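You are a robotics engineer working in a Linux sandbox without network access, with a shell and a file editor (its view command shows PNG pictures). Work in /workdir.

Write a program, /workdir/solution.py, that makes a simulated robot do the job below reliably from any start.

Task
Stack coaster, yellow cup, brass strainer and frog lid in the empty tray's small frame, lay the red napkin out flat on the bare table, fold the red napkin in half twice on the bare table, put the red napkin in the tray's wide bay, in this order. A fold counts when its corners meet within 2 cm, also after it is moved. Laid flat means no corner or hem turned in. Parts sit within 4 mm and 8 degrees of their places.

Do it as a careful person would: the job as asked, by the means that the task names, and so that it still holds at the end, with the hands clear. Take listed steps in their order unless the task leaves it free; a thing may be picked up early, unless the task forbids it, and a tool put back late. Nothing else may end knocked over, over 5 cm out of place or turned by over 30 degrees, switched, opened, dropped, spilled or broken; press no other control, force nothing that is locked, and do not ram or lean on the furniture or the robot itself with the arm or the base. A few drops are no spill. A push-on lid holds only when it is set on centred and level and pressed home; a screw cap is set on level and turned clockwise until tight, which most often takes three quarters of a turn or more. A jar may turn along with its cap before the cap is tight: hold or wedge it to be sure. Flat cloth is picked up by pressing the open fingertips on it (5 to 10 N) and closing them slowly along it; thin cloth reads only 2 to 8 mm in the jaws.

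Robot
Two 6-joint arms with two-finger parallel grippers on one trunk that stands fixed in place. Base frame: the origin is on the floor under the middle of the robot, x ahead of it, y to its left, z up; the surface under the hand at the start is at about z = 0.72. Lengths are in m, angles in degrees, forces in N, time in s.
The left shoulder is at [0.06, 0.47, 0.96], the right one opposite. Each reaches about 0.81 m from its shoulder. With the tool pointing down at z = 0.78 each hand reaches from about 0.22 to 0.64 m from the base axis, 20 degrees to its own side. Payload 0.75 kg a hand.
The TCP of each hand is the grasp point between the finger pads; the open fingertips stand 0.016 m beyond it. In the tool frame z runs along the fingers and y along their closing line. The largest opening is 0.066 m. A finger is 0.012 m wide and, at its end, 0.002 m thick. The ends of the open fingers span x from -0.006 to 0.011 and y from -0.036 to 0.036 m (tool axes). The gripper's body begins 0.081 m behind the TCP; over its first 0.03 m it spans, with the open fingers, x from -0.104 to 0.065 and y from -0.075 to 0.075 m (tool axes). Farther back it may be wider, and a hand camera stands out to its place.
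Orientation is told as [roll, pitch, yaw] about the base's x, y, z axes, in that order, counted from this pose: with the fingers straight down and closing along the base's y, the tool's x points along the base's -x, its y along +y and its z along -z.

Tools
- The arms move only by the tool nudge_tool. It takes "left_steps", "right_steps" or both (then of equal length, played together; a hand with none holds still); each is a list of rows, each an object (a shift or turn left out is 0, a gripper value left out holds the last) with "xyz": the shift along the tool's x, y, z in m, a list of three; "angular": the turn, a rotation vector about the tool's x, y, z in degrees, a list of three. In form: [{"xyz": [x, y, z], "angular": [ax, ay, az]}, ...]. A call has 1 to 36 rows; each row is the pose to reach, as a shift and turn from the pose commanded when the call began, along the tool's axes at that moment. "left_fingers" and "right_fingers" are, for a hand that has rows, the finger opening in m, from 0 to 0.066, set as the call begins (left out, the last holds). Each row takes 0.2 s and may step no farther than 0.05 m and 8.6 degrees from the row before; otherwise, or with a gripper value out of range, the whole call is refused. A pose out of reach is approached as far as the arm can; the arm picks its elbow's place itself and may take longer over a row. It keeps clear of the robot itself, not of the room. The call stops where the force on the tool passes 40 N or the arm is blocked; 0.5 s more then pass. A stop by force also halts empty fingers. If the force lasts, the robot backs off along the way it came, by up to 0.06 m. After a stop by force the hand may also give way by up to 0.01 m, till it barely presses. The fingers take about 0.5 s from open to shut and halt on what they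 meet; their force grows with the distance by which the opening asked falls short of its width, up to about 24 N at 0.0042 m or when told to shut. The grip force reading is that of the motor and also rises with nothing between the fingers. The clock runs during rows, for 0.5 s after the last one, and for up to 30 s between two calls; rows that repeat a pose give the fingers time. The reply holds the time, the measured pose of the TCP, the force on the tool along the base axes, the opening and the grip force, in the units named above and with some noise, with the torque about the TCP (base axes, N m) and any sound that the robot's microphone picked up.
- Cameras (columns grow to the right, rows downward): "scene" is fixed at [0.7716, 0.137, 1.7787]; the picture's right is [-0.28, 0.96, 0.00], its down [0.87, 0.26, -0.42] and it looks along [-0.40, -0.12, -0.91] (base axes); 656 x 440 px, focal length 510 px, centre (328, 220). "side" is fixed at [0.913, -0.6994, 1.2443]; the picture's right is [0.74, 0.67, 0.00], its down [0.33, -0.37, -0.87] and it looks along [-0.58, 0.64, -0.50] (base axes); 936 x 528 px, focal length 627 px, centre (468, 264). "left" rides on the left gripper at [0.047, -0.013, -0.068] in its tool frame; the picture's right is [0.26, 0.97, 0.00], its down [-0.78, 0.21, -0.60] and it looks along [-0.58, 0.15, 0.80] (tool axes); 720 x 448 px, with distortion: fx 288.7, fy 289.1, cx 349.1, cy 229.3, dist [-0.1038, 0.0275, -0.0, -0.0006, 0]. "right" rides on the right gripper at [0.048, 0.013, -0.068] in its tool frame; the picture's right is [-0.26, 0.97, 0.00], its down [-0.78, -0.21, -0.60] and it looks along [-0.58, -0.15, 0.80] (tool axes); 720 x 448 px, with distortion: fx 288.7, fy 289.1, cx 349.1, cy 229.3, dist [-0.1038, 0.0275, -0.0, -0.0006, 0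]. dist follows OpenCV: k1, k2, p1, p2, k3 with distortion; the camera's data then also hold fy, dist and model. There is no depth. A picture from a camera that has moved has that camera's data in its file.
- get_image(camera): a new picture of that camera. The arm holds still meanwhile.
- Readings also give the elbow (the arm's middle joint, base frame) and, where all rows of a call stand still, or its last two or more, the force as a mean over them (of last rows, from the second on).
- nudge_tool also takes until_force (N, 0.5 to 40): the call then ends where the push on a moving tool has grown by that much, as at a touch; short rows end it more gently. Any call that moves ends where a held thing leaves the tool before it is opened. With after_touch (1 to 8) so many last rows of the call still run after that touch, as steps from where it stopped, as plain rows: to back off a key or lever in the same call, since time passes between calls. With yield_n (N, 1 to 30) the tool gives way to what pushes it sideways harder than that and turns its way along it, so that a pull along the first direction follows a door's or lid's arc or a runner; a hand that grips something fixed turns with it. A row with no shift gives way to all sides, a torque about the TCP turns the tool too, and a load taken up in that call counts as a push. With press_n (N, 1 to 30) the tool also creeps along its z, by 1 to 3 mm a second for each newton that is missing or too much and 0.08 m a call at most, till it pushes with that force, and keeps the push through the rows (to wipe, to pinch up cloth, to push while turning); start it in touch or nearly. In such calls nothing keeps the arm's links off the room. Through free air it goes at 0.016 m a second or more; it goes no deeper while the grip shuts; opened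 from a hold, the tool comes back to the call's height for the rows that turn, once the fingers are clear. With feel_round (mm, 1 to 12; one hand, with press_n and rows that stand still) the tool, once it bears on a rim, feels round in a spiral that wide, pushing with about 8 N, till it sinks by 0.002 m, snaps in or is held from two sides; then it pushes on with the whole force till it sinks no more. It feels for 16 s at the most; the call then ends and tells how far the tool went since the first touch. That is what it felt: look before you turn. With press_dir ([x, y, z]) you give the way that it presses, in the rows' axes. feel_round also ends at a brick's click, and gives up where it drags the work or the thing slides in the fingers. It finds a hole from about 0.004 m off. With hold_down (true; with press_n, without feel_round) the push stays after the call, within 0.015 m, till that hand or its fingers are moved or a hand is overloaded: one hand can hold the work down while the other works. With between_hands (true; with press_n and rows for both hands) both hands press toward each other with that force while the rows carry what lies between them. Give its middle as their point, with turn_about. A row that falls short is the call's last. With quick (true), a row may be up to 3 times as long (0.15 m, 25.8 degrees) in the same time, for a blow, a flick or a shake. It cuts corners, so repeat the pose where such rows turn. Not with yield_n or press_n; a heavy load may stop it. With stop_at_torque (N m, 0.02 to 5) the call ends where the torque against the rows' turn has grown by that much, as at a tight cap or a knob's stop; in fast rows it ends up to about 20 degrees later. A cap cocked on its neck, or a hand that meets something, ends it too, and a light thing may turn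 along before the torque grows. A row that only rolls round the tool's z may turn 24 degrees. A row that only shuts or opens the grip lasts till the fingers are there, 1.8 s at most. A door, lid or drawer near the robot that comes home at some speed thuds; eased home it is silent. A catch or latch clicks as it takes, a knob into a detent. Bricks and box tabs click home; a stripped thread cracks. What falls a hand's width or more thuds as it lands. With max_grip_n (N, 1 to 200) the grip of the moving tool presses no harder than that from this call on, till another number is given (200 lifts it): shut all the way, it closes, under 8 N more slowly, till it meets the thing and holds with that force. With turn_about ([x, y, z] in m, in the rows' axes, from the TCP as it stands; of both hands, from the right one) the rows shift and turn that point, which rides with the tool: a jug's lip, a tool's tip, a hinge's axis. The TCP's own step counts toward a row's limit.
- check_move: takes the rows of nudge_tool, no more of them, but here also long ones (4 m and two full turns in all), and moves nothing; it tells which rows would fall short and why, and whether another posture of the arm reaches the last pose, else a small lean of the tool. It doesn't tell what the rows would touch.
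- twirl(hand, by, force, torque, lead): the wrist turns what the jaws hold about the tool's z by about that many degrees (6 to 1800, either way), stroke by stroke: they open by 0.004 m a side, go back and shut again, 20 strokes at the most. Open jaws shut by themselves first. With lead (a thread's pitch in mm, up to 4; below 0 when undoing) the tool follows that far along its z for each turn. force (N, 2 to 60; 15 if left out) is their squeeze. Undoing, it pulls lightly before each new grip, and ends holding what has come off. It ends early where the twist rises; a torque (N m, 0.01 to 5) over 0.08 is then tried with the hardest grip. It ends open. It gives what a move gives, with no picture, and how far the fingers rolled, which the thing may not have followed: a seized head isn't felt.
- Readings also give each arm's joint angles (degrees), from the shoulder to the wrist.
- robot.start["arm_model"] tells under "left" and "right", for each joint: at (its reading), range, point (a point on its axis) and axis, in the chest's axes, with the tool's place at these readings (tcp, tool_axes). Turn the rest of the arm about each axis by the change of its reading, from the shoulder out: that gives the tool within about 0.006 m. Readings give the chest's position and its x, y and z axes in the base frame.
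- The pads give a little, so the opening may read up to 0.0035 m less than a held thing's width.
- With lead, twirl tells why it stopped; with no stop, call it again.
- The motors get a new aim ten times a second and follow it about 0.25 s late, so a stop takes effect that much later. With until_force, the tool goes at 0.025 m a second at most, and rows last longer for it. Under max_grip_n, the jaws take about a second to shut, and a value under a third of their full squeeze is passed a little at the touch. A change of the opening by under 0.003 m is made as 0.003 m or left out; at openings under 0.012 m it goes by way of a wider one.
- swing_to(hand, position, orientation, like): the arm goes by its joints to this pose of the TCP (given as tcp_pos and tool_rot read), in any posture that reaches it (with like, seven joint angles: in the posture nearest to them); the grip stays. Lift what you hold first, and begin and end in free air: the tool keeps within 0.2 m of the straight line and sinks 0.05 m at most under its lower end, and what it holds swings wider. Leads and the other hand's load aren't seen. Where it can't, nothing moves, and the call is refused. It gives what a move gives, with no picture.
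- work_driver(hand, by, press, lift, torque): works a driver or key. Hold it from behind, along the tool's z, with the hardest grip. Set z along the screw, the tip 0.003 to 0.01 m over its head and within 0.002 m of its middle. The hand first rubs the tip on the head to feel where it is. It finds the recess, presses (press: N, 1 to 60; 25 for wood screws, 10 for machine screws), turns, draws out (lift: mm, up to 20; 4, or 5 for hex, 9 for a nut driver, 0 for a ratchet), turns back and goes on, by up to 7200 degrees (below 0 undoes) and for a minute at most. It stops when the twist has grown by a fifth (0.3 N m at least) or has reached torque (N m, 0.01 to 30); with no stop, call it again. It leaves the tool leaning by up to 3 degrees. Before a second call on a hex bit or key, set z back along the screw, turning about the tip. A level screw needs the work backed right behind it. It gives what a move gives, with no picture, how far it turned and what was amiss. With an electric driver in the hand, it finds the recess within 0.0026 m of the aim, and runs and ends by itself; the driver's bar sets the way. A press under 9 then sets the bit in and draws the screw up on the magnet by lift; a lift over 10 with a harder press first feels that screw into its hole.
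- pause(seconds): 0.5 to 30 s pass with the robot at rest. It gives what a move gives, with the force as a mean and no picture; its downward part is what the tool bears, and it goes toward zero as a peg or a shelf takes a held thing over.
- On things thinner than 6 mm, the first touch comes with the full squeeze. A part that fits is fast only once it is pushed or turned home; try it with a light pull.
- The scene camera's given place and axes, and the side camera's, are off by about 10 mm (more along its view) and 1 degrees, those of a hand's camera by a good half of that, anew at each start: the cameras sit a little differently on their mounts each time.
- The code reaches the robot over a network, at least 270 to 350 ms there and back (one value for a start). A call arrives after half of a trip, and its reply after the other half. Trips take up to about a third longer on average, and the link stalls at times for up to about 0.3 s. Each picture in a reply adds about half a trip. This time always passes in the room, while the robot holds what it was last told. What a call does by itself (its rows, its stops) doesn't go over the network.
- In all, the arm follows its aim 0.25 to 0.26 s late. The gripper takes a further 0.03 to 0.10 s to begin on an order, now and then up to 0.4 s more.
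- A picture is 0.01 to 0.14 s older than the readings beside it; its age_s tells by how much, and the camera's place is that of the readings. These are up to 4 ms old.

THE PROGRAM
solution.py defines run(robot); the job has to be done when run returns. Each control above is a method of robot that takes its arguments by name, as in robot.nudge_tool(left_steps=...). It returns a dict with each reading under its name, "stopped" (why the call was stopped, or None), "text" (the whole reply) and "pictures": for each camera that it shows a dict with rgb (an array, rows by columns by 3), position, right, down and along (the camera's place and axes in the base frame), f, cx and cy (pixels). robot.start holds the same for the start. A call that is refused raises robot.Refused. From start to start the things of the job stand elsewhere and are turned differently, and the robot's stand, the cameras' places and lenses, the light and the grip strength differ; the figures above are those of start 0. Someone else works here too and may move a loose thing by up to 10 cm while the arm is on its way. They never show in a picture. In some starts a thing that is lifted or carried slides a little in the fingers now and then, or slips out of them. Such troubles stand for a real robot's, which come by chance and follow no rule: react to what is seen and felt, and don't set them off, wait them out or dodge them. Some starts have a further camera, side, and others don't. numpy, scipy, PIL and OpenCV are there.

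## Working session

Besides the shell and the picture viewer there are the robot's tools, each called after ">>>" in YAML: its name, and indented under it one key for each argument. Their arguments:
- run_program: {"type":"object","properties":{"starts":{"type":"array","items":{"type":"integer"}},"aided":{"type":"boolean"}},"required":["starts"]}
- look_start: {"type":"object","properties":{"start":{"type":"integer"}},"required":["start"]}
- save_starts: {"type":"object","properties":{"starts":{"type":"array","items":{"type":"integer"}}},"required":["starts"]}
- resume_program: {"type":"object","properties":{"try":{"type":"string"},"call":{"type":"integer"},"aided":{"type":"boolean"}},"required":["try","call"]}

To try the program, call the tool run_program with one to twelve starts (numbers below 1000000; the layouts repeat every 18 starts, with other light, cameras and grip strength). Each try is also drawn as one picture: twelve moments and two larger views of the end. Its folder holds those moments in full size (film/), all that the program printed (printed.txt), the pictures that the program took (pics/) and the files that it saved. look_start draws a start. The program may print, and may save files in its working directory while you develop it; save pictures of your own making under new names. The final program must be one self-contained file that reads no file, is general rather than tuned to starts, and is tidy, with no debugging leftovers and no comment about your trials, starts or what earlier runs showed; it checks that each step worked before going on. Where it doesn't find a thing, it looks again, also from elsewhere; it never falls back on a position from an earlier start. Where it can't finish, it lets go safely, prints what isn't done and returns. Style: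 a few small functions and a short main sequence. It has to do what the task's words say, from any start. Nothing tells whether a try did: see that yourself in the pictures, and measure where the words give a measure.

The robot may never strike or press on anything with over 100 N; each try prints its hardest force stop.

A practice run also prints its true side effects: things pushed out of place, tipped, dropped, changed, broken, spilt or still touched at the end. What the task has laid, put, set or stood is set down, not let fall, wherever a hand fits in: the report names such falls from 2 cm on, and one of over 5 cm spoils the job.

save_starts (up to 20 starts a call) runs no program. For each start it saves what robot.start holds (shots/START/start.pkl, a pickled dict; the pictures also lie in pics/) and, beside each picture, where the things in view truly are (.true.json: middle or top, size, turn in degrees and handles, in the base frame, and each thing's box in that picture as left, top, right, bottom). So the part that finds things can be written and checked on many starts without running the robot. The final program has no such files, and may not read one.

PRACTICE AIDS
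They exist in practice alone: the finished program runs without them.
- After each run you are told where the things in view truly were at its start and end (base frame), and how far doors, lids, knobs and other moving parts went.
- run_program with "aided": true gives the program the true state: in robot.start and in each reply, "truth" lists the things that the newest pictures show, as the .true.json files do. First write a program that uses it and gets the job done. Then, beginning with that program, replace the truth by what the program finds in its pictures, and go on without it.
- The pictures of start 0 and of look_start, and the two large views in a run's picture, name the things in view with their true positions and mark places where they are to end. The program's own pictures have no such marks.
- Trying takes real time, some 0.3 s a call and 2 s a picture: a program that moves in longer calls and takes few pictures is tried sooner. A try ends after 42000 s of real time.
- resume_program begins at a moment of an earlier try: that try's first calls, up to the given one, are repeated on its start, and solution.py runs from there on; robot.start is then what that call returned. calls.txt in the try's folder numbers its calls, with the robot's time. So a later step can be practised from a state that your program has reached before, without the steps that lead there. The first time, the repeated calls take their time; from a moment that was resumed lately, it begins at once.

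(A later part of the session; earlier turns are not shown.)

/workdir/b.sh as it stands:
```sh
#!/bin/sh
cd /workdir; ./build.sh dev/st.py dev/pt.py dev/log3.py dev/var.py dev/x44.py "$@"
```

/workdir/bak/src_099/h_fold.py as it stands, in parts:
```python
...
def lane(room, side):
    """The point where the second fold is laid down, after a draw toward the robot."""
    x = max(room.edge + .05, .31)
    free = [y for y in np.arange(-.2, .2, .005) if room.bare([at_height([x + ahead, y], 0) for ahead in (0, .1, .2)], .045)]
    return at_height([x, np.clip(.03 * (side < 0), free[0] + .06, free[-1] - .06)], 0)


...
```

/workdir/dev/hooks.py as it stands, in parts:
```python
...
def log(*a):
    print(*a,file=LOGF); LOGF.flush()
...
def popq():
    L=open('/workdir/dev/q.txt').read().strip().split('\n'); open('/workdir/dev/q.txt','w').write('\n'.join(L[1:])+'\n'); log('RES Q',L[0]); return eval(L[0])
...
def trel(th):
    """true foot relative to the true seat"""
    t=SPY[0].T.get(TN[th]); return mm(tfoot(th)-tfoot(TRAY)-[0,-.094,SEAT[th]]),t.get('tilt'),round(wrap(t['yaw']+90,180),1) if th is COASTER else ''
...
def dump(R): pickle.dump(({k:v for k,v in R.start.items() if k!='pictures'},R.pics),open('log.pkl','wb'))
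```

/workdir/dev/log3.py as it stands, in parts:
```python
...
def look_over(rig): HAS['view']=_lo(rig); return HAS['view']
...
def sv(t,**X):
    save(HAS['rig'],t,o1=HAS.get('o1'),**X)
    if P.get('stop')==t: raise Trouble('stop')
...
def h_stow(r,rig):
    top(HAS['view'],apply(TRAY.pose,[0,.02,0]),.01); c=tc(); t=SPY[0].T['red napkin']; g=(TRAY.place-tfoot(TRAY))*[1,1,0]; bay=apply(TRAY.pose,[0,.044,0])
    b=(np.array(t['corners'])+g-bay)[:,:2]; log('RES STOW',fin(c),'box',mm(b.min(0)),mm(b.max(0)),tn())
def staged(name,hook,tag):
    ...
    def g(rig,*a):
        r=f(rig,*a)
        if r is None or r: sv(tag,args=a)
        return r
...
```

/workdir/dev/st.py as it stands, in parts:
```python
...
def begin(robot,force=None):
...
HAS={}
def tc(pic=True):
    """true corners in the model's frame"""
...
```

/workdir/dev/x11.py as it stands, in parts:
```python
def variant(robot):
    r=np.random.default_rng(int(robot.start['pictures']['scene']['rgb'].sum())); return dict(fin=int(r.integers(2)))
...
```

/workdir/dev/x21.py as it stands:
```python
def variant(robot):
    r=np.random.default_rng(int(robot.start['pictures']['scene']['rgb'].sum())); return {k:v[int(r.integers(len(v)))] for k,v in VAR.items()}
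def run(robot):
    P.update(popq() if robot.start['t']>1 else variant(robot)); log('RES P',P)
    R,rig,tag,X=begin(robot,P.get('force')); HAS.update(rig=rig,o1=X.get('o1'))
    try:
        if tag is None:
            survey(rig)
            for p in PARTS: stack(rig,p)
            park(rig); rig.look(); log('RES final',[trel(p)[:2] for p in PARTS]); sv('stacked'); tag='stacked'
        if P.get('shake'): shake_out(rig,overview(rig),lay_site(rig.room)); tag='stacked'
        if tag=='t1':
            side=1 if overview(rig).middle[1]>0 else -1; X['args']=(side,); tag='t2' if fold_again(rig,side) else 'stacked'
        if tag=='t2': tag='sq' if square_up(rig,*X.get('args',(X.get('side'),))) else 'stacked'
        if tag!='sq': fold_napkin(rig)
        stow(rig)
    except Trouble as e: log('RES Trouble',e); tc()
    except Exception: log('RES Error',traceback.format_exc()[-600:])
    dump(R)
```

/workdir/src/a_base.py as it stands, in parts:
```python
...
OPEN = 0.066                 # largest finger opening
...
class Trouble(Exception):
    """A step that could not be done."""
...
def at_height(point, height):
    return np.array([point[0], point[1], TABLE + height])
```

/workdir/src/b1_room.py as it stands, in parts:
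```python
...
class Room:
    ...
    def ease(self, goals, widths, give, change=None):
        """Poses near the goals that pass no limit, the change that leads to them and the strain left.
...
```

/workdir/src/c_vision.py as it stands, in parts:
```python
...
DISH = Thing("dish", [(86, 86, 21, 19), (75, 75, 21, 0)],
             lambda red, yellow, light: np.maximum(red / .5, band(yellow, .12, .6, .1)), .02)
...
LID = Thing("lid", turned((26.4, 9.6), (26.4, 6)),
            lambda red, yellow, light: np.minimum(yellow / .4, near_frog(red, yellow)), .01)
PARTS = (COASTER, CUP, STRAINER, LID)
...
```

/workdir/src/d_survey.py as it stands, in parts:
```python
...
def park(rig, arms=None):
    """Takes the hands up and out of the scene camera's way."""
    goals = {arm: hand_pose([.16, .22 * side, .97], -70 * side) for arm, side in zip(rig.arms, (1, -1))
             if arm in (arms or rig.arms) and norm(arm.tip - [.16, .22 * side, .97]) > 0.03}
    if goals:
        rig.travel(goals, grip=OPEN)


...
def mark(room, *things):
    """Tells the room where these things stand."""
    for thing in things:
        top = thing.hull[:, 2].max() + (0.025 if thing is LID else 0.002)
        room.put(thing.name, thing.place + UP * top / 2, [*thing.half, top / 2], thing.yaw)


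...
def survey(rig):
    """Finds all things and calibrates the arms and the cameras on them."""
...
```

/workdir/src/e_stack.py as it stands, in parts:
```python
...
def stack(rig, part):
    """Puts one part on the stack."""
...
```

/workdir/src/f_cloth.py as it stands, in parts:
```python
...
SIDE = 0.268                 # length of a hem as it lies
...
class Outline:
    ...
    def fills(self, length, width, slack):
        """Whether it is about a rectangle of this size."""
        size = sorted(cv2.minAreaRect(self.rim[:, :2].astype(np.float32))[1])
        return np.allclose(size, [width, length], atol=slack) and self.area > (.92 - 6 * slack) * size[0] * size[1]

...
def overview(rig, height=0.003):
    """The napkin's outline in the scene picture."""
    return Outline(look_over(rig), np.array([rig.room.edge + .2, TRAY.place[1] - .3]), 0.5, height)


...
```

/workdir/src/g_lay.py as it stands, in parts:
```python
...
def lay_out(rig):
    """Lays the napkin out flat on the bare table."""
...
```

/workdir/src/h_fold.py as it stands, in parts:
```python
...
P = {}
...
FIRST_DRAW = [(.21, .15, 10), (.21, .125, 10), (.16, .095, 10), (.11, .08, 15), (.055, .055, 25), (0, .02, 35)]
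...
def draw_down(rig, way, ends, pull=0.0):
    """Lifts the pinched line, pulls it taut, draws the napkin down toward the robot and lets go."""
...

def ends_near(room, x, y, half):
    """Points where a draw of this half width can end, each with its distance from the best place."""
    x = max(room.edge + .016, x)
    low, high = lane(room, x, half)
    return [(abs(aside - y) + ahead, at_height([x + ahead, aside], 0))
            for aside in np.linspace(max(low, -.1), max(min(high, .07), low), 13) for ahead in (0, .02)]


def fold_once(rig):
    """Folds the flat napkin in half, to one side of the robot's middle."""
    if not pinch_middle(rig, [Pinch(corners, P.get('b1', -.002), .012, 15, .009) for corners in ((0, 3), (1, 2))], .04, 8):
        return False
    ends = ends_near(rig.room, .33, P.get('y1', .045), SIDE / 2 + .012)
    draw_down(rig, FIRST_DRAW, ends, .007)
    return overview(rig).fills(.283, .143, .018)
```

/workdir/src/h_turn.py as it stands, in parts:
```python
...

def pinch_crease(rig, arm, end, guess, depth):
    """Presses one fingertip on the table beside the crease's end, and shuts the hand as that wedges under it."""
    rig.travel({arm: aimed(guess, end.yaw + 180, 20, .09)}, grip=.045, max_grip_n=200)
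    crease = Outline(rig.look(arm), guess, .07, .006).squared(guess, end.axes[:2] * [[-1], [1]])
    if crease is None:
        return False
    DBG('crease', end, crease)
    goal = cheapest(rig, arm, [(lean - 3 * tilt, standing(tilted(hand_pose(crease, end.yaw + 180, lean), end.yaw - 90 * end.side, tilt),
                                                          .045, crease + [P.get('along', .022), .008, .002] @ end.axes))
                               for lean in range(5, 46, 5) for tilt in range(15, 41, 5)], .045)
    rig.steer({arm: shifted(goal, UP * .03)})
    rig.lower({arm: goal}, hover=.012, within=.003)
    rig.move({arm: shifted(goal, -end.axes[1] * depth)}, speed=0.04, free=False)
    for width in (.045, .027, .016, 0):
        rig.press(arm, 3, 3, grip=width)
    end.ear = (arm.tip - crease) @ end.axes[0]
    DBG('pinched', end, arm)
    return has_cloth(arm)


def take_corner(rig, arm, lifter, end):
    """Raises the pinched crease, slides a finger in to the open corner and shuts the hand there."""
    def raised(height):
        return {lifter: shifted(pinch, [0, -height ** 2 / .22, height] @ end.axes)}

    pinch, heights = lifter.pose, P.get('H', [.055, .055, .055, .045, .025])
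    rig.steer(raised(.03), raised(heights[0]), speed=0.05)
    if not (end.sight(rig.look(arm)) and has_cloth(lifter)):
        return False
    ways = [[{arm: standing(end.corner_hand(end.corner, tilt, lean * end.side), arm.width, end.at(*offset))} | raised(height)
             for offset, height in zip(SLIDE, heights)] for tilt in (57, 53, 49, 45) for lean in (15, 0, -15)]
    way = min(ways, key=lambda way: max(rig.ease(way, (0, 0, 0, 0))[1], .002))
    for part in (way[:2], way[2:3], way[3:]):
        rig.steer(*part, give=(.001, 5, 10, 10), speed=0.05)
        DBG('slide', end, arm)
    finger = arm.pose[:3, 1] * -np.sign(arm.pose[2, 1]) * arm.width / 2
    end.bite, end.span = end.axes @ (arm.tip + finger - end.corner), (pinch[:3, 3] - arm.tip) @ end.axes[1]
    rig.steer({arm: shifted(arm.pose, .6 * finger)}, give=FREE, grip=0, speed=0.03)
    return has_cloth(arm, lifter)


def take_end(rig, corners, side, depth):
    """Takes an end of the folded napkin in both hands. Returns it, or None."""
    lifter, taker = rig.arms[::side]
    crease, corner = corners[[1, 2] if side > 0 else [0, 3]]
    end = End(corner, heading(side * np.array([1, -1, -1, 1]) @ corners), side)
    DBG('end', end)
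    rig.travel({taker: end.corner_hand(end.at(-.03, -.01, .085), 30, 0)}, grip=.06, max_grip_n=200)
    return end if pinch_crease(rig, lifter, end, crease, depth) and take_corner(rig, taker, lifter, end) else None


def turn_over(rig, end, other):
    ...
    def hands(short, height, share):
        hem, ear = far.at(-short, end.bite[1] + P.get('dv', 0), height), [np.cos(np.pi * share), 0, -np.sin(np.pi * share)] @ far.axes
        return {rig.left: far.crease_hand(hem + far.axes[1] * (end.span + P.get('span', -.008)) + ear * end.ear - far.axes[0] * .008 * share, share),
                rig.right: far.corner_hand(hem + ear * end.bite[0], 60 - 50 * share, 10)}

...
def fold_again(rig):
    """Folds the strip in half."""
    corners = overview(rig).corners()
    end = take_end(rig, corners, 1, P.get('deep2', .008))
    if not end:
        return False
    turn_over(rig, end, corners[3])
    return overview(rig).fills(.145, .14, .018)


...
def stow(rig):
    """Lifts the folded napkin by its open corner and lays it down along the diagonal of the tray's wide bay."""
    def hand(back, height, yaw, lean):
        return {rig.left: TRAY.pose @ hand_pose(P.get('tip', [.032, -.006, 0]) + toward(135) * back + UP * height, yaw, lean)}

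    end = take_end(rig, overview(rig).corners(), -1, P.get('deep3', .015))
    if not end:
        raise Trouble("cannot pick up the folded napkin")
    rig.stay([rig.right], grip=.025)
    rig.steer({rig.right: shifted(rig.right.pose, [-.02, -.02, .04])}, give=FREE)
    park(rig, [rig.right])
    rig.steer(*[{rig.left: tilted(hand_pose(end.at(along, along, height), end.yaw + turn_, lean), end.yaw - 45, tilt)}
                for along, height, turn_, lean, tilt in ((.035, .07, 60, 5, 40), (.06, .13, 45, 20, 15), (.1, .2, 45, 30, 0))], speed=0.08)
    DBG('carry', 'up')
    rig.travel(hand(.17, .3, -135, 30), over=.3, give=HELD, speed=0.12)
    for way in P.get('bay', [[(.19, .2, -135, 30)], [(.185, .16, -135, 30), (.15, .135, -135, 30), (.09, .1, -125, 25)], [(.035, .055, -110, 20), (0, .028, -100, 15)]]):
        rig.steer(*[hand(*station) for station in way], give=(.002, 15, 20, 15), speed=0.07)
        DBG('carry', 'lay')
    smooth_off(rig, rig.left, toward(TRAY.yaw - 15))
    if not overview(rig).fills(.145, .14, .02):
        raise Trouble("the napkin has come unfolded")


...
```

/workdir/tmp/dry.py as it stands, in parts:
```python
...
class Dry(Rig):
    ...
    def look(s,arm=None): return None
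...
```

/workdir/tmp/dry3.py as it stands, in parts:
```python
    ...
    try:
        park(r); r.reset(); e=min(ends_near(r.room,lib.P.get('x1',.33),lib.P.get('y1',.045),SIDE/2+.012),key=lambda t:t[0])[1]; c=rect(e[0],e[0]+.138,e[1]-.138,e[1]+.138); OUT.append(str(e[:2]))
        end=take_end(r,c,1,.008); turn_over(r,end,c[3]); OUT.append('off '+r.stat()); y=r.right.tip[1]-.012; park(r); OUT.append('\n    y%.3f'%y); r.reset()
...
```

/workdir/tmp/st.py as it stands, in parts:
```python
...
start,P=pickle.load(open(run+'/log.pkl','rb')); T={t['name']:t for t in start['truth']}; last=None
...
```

```bash
cd /workdir && python3 - <<'EOF'
import re
p='src/h_turn.py'; s=open(p).read()
s=s.replace("def pinch_crease(rig, arm, end, guess, depth):","def pinch_crease(rig, arm, end, guess, along, depth):")
s=s.replace("[P.get('along', .022), .008, .002]","[along, .008, .002]")
s=s.replace("def take_end(rig, corners, side, depth):","def take_end(rig, corners, side, along, depth):")
s=s.replace("pinch_crease(rig, lifter, end, crease, depth)","pinch_crease(rig, lifter, end, crease, along, depth)")
s=s.replace(".085), 30, 0)}, grip=.06, max_grip_n=200)",".085), 30, 0)}, grip=OPEN, max_grip_n=200)")
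s=s.replace("max(rig.ease(way, (0, 0, 0, 0))[1], .002))","max(rig.ease(way, (0, 0, 0, 0))[1], .001))")
s=s.replace("take_end(rig, corners, 1, P.get('deep2', .008))","take_end(rig, corners, 1, P.get('along2', .025), P.get('deep2', .008))")
s=s.replace("-1, P.get('deep3', .015))","-1, P.get('along3', .04), P.get('deep3', .015))")
s=s.replace("P.get('span', -.008)","P.get('span', .008)")
open(p,'w').write(s)
p='src/d_survey.py'; s=open(p).read()
s=s.replace("(0.025 if thing is LID else 0.002)","{LID: 0.025, DISH: 0.005}.get(thing, 0.002)")
open(p,'w').write(s)
EOF
cat > dev/var.py <<'EOF'
VAR=dict(b1=[.001,-.001],span=[.008,.008,.016])
EOF
cat > dev/x44.py <<'EOF'
def run(robot):
    P.update(popq() if robot.start['t']>1 else variant(robot)); log('RES P',P)
    R,rig,tag,X=begin(robot,P.get('force')); HAS.update(rig=rig,o1=X.get('o1'))
    try:
        if tag is None:
            survey(rig)
            for p in PARTS: stack(rig,p)
            park(rig); rig.look(); log('RES final',[trel(p)[:2] for p in PARTS]); sv('stacked'); tag='stacked'
        if tag in('stacked','laid'): lay_out(rig); fold_once(rig); tag='t1'
        if tag=='t1':
            if not overview(rig).fills(.283,.143,.035): raise Trouble('F1')
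            fold_again(rig)
            if not overview(rig).fills(.145,.14,.04): raise Trouble('F2')
        try: stow(rig)
        finally: look_over(rig); h_stow(0,rig)
    except Trouble as e: log('RES Trouble',e); tc()
    except Exception: log('RES Error',traceback.format_exc()[-600:])
    dump(R)
EOF
sed -i "s/if r is None or r: sv(tag,args=a)/sv(tag,args=a)/" dev/log3.py; grep -n "def variant" -A6 dev/hooks.py; ./b.sh; timeout 550 python3 tmp/dry3.py 0 2 3 9 11 12 14 17 | cut -c1-250
```

```text
2053 solution.pyTraceback (most recent call last):
  File "/workdir/tmp/dry3.py", line 20, in <module>
    end=take_end(r,c,1,.008); turn_over(r,end,c[3]); OUT.append('off '+r.stat()); y=r.right.tip[1]-.012; park(r); OUT.append('\n    y%.3f'%y); r.reset()
TypeError: take_end() missing 1 required positional argument: 'depth'
```

```bash
cd /workdir && sed -i 's/take_end(r,c,1,.008)/take_end(r,c,1,.025,.008)/' tmp/dry3.py; grep -n "def variant" -A6 dev/*.py | head -20; cat dev/hooks.py; timeout 550 python3 tmp/dry3.py 0 2 3 9 11 12 14 17 | cut -c1-250
```

```text
dev/x11.py:1:def variant(robot):
dev/x11.py-2-    r=np.random.default_rng(int(robot.start['pictures']['scene']['rgb'].sum())); return dict(fin=int(r.integers(2)))
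dev/x11.py-3-def run(robot):
dev/x11.py-4-    global HOLD
dev/x11.py-5-    P.update(popq() if robot.start['t']>1 else {}); STOP=P.get('stop')
dev/x11.py-6-    if robot.start['t']<1: P.update(variant(robot)); log('RES P',P)
dev/x11.py-7-    R,rig,tag,X=begin(robot,P.get('force'))
--
dev/x21.py:1:def variant(robot):
dev/x21.py-2-    r=np.random.default_rng(int(robot.start['pictures']['scene']['rgb'].sum())); return {k:v[int(r.integers(len(v)))] for k,v in VAR.items()}
dev/x21.py-3-def run(robot):
dev/x21.py-4-    P.update(popq() if robot.start['t']>1 else variant(robot)); log('RES P',P)
dev/x21.py-5-    R,rig,tag,X=begin(robot,P.get('force')); HAS.update(rig=rig,o1=X.get('o1'))
dev/x21.py-6-    try:
dev/x21.py-7-        if tag is None:
# ---- dev hooks
import sys, re, pickle, os, time, builtins, traceback
np.set_printoptions(precision=4,suppress=True,linewidth=200)
T0=time.time(); LOGF=open('dev.txt','w')
def log(*a):
    print(*a,file=LOGF); LOGF.flush()
class Spy:
    def __init__(s,robot):
        s.r=robot; s.start=robot.start; s.Refused=robot.Refused; s.n=0; s.T={}; s.last=robot.start; s.see(robot.start); s.pics=[]
    def see(s,r):
        for t in r.get('truth',[]) or []: s.T[t['name']]=t
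    def nudge_tool(s,**k):
        s.n+=1; r=s.r.nudge_tool(**k); s.see(r); s.last=r
        hs=[h for h in ('left','right') if h+'_steps' in k]
        log(f"#{s.n} t={r['t']} rt={time.time()-T0:.0f}",len(k[hs[0]+'_steps']),{a:b for a,b in k.items() if 'steps' not in a},*[f"{h[0]}:{r[h+'_tcp_pos']}{r[h+'_tool_rot']} F{r[h+'_force']} w{r[h+'_grip_width']}" for h in hs],r['stopped'] or '',[l for l in r['text'].split('\n') if not re.match(r't:|(left|right)_(tcp_pos|tool_rot|force|torque|grip_width|grip_force|joint angles|elbow):|chest |stops so|\w+ joints allow',l)] or '')
        return r
    def get_image(s,**k):
        s.n+=1; r=s.r.get_image(**k); s.see(r); log(f'#{s.n} pic',k)
        s.pics.append((s.n,k['camera'],{a:b for a,b in s.last.items() if a not in('pictures','arm_model')},{a:b for a,b in r['pictures'][k['camera']].items() if a!='rgb'},r.get('truth')))
        return r
    def __getattr__(s,a):
        def f(**k):
            s.n+=1; r=getattr(s.r,a)(**k); log(f'#{s.n}',a,r['text'][:300] if a=='check_move' else ''); return r
        return f
def load_cal(rig,run):
    for arm in rig.arms:
        p=pickle.load(open(f'/workdir/{run}/p2_{arm.side}.pkl','rb'))[0]
        arm.error=np.r_[p[:6],p[18:21],p[6:12]]
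        arm.error[4]+=p[16]*0.0
def nap(R,*cams):
    for c in cams or ['scene']: R.get_image(camera=c)
    t=R.T['red napkin']; log('NAP',t['own_corners'],t['lies_open'],t['top_z']); return np.array(t['own_corners'])
JL=[]
_move=Rig.move
def _spy_move(self,*st,**k):
    pre={a:(a.joints.copy(),a.play.copy()) for a in st[0]}; ok=_move(self,*st,**k)
    for a,g in st[-1].items():
        log('   miss',a.side[0],((a.tip-g[:3,3])*1000).round(1))
    return ok
Rig.move=_spy_move
def devrig(robot,run='runs/003_start0',start=0):
    R=Spy(robot)
    if 'arm_model' not in R.start:
        log('no arm model'); R.start=dict(R.start); R.start['arm_model']=pickle.load(open(f'/workdir/shots/{start}/start.pkl','rb'))['arm_model']
    rig=Rig(R)
    if run: load_cal(rig,run)
    import glob,json
    T={t['name']:t for f in glob.glob(f'/workdir/shots/{start}/pics/*.true.json') for t in json.load(open(f))['things']}
    t=np.array(T['guest tray']['centre']); d=T['bamboo dish']; room=rig.room
    room.put('tray',t,[.095,.14,.008]); room.put('stack',[t[0],t[1]-.0915,.775],[.026,.026,.055])
    room.put('dish',d['centre'],[.086,.086,.011],d['yaw']); room.put('crate',[t[0]+.115+.2,t[1]+.04+.2,.875],[.2,.2,.155])
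    return R,rig
def diag(c,i):
    d=unit(unit((c[i-1]-c[i])*[1,1,0])+unit((c[(i+1)%4]-c[i])*[1,1,0])); return d
def sides(c): return (norm((c-np.roll(c,-1,0))[:,:2])*1000).round(), (norm((c-np.roll(c,2,0))[:2,:2])*1000).round()
def hview(R,arm): return View(R.get_image(camera=arm.side)['pictures'][arm.side],arm)
def redpts(v,h=.002):
    t=v.tints-v.mount.wood; m=((t[...,0]-t[...,1]>.3)&(v.rgb[...,0]>50)&(t[...,1]<.05)).astype(np.uint8); m=cv2.morphologyEx(m,cv2.MORPH_OPEN,np.ones((3,3)))
    cs=cv2.findContours(m,cv2.RETR_EXTERNAL,cv2.CHAIN_APPROX_NONE)[0]
    return v.ground(max(cs,key=cv2.contourArea)[:,0],h)
def popq():
    L=open('/workdir/dev/q.txt').read().strip().split('\n'); open('/workdir/dev/q.txt','w').write('\n'.join(L[1:])+'\n'); log('RES Q',L[0]); return eval(L[0])
EDGE=.011; FLOOR={'left':.0005,'right':.005}
def cpose(p,yaw,lean):
    g=hand_pose(np.zeros(3),yaw,lean); return shifted(g,np.array(p)-apply(g,[EDGE,0,0]))
def spose(a,corner,yaw,lean,bite,z=0):
    for le in np.arange(lean,61,2.):
        inn=min(.017,.003/np.tan(np.radians(max(le,1))))
        g=cpose(at_height(np.array([corner[0],corner[1],0])+toward(yaw)*(bite-inn),FLOOR[a.side]+z),yaw,le)
        if norm(apply(g,[0,0,-.216])-a.shoulder)<.572: return g
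    log('RES FAR',a.side,corner,yaw,z); return g
def up(G,z): return {a:shifted(g,UP*z) for a,g in G.items()}
def dsweep(R,rig,G,w=.05,press=6,pic=False,**k):
    rig.move(up(G,.06),up(G,.02),grip=w); rig.move(up(G,-.001),speed=.05,free=False)
    for a,g in G.items():
        d0=(a.tip-g[:3,3])*1000
        rig.press(a,press,3); d1=(a.tip-g[:3,3])*1000
        if pic: R.get_image(camera=a.side)
        rig.press(a,press,2,0)
        log('RES sweep',a.side,d0.round(),d1.round(),((a.tip-g[:3,3])*1000).round(),'w',a.width)
        if pic: R.get_image(camera=a.side)
    return all(a.width>.0006 for a in G)
def pair(rig,mid,psi,half,z,lean,bite=.023,spread=45):
    """poses that put the held corners at mid +- half across heading psi"""
    mid=np.array([mid[0],mid[1],0]); le=lean if np.ndim(lean) else (lean,lean)
    return {a:spose(a,mid+s*half*toward(psi+90),psi-s*spread,l,bite,z) for a,s,l in zip(rig.arms,(1,-1),le)}
def seecorner(R,a,guess,yaw,h=.004,r=.05):
    P=redpts(hview(R,a),h); P=P[norm((P-guess)[:,:2])<r]; p=P[np.argmin(P@toward(yaw))]; log('RES see',a.side,((p-guess)*1000).round()[:2]); return p
def scenepts(R):
    return redpts(View(R.get_image(camera='scene')['pictures']['scene'],Stand()))
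def span(rig): return norm(rig.left.tip-rig.right.tip)
def rpose(a,p,yaw,lean):
    """nearest pose in reach"""
    best=None
    for dy in (0,10,-10,20,-20,30,-30,40,-40):
        for le in np.arange(lean,50,3.):
            g=hand_pose(p,yaw+dy,le)
            if norm(apply(g,[0,0,-.216])-a.shoulder)<.57:
                cost=abs(dy)+1.2*(le-lean)
                if best is None or cost<best[0]: best=(cost,g)
                break
    if best is None: log('RES FAR',a.side,p); return g
    return best[1]
def tips(rig,mid,psi,half,z,lean,spread=45):
    return {a:rpose(a,at_height(np.array([*mid[:2],0])+s*half*toward(psi+90),z+FLOOR[a.side]),psi-s*spread,lean) for a,s in zip(rig.arms,(1,-1))}
def spread4(c): return (max(norm(a-b) for a in c for b in c)*1000).round(), ((c-c.mean(0))*1000).round().tolist()
def tilted0(tip,yaw,to,tilt):
    """heading yaw, fingers tilted toward heading `to`"""
    return frame(turn(-toward(to+90)*np.radians(tilt))@hand_pose(tip,yaw)[:3,:3],tip)
def mm(v): return (np.asarray(v)*1000).round().astype(int).tolist()
def loc(v,psi): return mm(np.asarray(v)@level([0,0,0],psi)[:3,:3])
def show(P):
    z=P[:3,2]; return f"hd{heading(P[:3,1])-90:.0f} t{np.degrees(np.arccos(min(1,-z[2]))):.0f}>{heading(z):.0f}"
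_ease=Rig.ease
def _spy_ease(self,st,*a,**k):
    e,w=_ease(self,st,*a,**k); log('RES  STRAIN' if w>.003 and sys._getframe(1).f_code.co_name=='steer' else '   ease',round(w*1000,1),[show(p) for p in e[-1].values()]); return e,w
Rig.ease=_spy_ease
def rolled(a,low,h,tilt,w,cam=1):
    """lower fingertip at low, pointing toward heading h"""
    v=toward(h)*np.cos(np.radians(tilt))+UP*np.sin(np.radians(tilt))
    return tilted(np.array(low)+v*(w/2+.002),h+90*cam,h,tilt)
NAMES={'guest tray':TRAY,'bamboo dish':DISH,'wooden coaster':COASTER,'yellow guest cup':CUP,'brass strainer':STRAINER,'frog lid':LID}

TN={v:k for k,v in NAMES.items()}; SPY=[]
def tfoot(th):
    t=SPY[0].T.get(TN[th]); return np.array([*t['centre'][:2],t['foot_top_z'][0]]) if t else np.full(3,np.nan)
def trel(th):
    """true foot relative to the true seat"""
    t=SPY[0].T.get(TN[th]); return mm(tfoot(th)-tfoot(TRAY)-[0,-.094,SEAT[th]]),t.get('tilt'),round(wrap(t['yaw']+90,180),1) if th is COASTER else ''
def wrapfn(name,after):
    f=globals()[name]
    def g(*a,**k):
        try: r=f(*a,**k)
        except Trouble as e: log('RES',name,'Trouble',e); raise
        try: after(r,*a,**k)
        except Exception: log('RES hookerr',traceback.format_exc()[-300:])
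        return r
    globals()[name]=g
def dump(R): pickle.dump(({k:v for k,v in R.start.items() if k!='pictures'},R.pics),open('log.pkl','wb'))
0 [0.33  0.027] | pin hd-90 t36>-17 | sli hd0 t53>90 | sli | sli | far | far | far | off | 
    y0.006 | pin hd-270 t35>9 | sli hd-0 t58>-108 | sli | sli | up | lay | lay | lay | off
2 [0.373 0.046] | pin hd-90 t40>-8 | sli hd0 t57>90 | sli | sli | far | far | far | off | 
    y0.027 | pin hd-270 t40>8 | sli hd-0 t57>-90 | sli | sli | up | lay | lay | lay | off
3 [0.33  0.045] | pin hd-90 t35>-9 | sli hd6 t38>112 | sli | sli | far | far | far | off | 
    y0.034 | pin hd-270 t35>9 | sli hd-0 t58>-108 | sli | sli | up | lay | lay | lay | off
9 [ 0.33  -0.073] | pin hd-90 t51>-47 | sli hd0 t53>90 | sli | sli | far | far | far | off | 
    y-0.033 | pin hd-270 t35>9 | sli hd-6 t44>-102 | sli | sli | up | lay | lay | lay | off
11 [0.33  0.088] | pin hd-90 t35>-9 | sli hd-7 t44>84 | sli | sli | far | far | far | off | 
    y0.085 | pin hd-270 t35>9 | sli hd-0 t58>-108 | sli | sli | up | lay | lay | lay | off
12 [0.373 0.066] | pin hd-90 t40>-8 | sli hd0 t53>90 | sli | sli | far | far | far | off | 
    y0.061 | pin hd-270 t40>8 | sli hd-0 t58>-108 | sli | sli | up | lay | lay | lay | off
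14 [0.33  0.045] | pin hd-90 t35>-9 | sli hd5 t35>107 | sli | sli | far | far | far | off | 
    y0.033 | pin hd-270 t35>9 | sli hd-0 t58>-108 | sli | sli | up | lay | lay | lay | off
17 [0.33  0.047] | pin hd-90 t35>-9 | sli hd0 t57>90 | sli | sli | far | far | far | off | 
    y0.006 | pin hd-270 t35>9 | sli hd-0 t58>-108 | sli | sli | up | lay | lay | lay | off
```

```bash
cd /workdir && python3 - <<'EOF'
p='src/h_fold.py'; s=open(p).read()
a=s.index("def ends_near"); b=s.index("def fold_once")
s=s[:a]+'''def draw_ends(room):
    """Points where the draw can end, each with its distance from the best place, which leaves a gap to the dish."""
    x = max(room.edge + .016, .33)
    low, high = lane(room, x, SIDE / 2 + .012)
    return [(abs(aside - max(.045, low + .07)) + ahead, at_height([x + ahead, aside], 0))
            for aside in np.linspace(max(low, -.1), max(min(high, .12), low), 13) for ahead in (0, .02)]


'''+s[b:]
s=s.replace("""    ends = ends_near(rig.room, .33, P.get('y1', .045), SIDE / 2 + .012)
    draw_down(rig, FIRST_DRAW, ends, .007)""","    draw_down(rig, FIRST_DRAW, draw_ends(rig.room), .007)")
open(p,'w').write(s)
EOF
head -2 dev/x21.py >> dev/var.py; sed -i "s/ends_near(r.room,lib.P.get('x1',.33),lib.P.get('y1',.045),SIDE\/2+.012)/draw_ends(r.room)/" tmp/dry3.py; ./b.sh; grep -n "^FINGER" -B1 -A2 src/*.py; timeout 550 python3 tmp/dry3.py 3 11 13 14 15| cut -c1-250
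```

```text
2054 solution.py
src/c_vision.py-111-# A finger's outline: distance from its tip, extent along the tool's x, thickness.
src/c_vision.py:112:FINGER = ((-.002, -.008, .008, .004), (.02, -.011, .013, .014), (.045, -.018, .018, .03), (.07, -.024, .021, .035))
src/c_vision.py-113-
src/c_vision.py-114-
3 [0.33  0.078] | pin hd-90 t35>-9 | sli hd0 t51>110 | sli | sli | far | far | far | off | 
    y0.034 | pin hd-270 t35>9 | sli hd-0 t58>-108 | sli | sli | up | lay | lay | lay | off
11 [0.33 0.12] | pin hd-90 t35>-9 | sli hd0 t49>90 | sli | sli | far | far | far | off | 
    y0.083 | pin hd-270 t35>9 | sli hd-0 t58>-108 | sli | sli | up | lay | lay | lay | off
13 [0.33 0.12] | pin hd-90 t35>-9 | sli hd0 t53>90 | sli | sli | far | far | far | off | 
    y0.053 | pin hd-270 t35>9 | sli hd-0 t58>-108 | sli | sli | up | lay | lay | lay | off
14 [0.33  0.114] | pin hd-90 t35>-9 | sli hd0 t53>90 | sli | sli | far | far | far | off | 
    y0.033 | pin hd-270 t35>9 | sli hd-0 t58>-108 | sli | sli | up | lay | lay | lay | off
15 [0.33  0.076] | pin hd-90 t35>-9 | sli hd0 t47>111 | sli | sli | far | far | far | off | 
    y0.022 | pin hd-270 t35>9 | sli hd-0 t58>-108 | sli | sli | up | lay | lay | lay | off
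```

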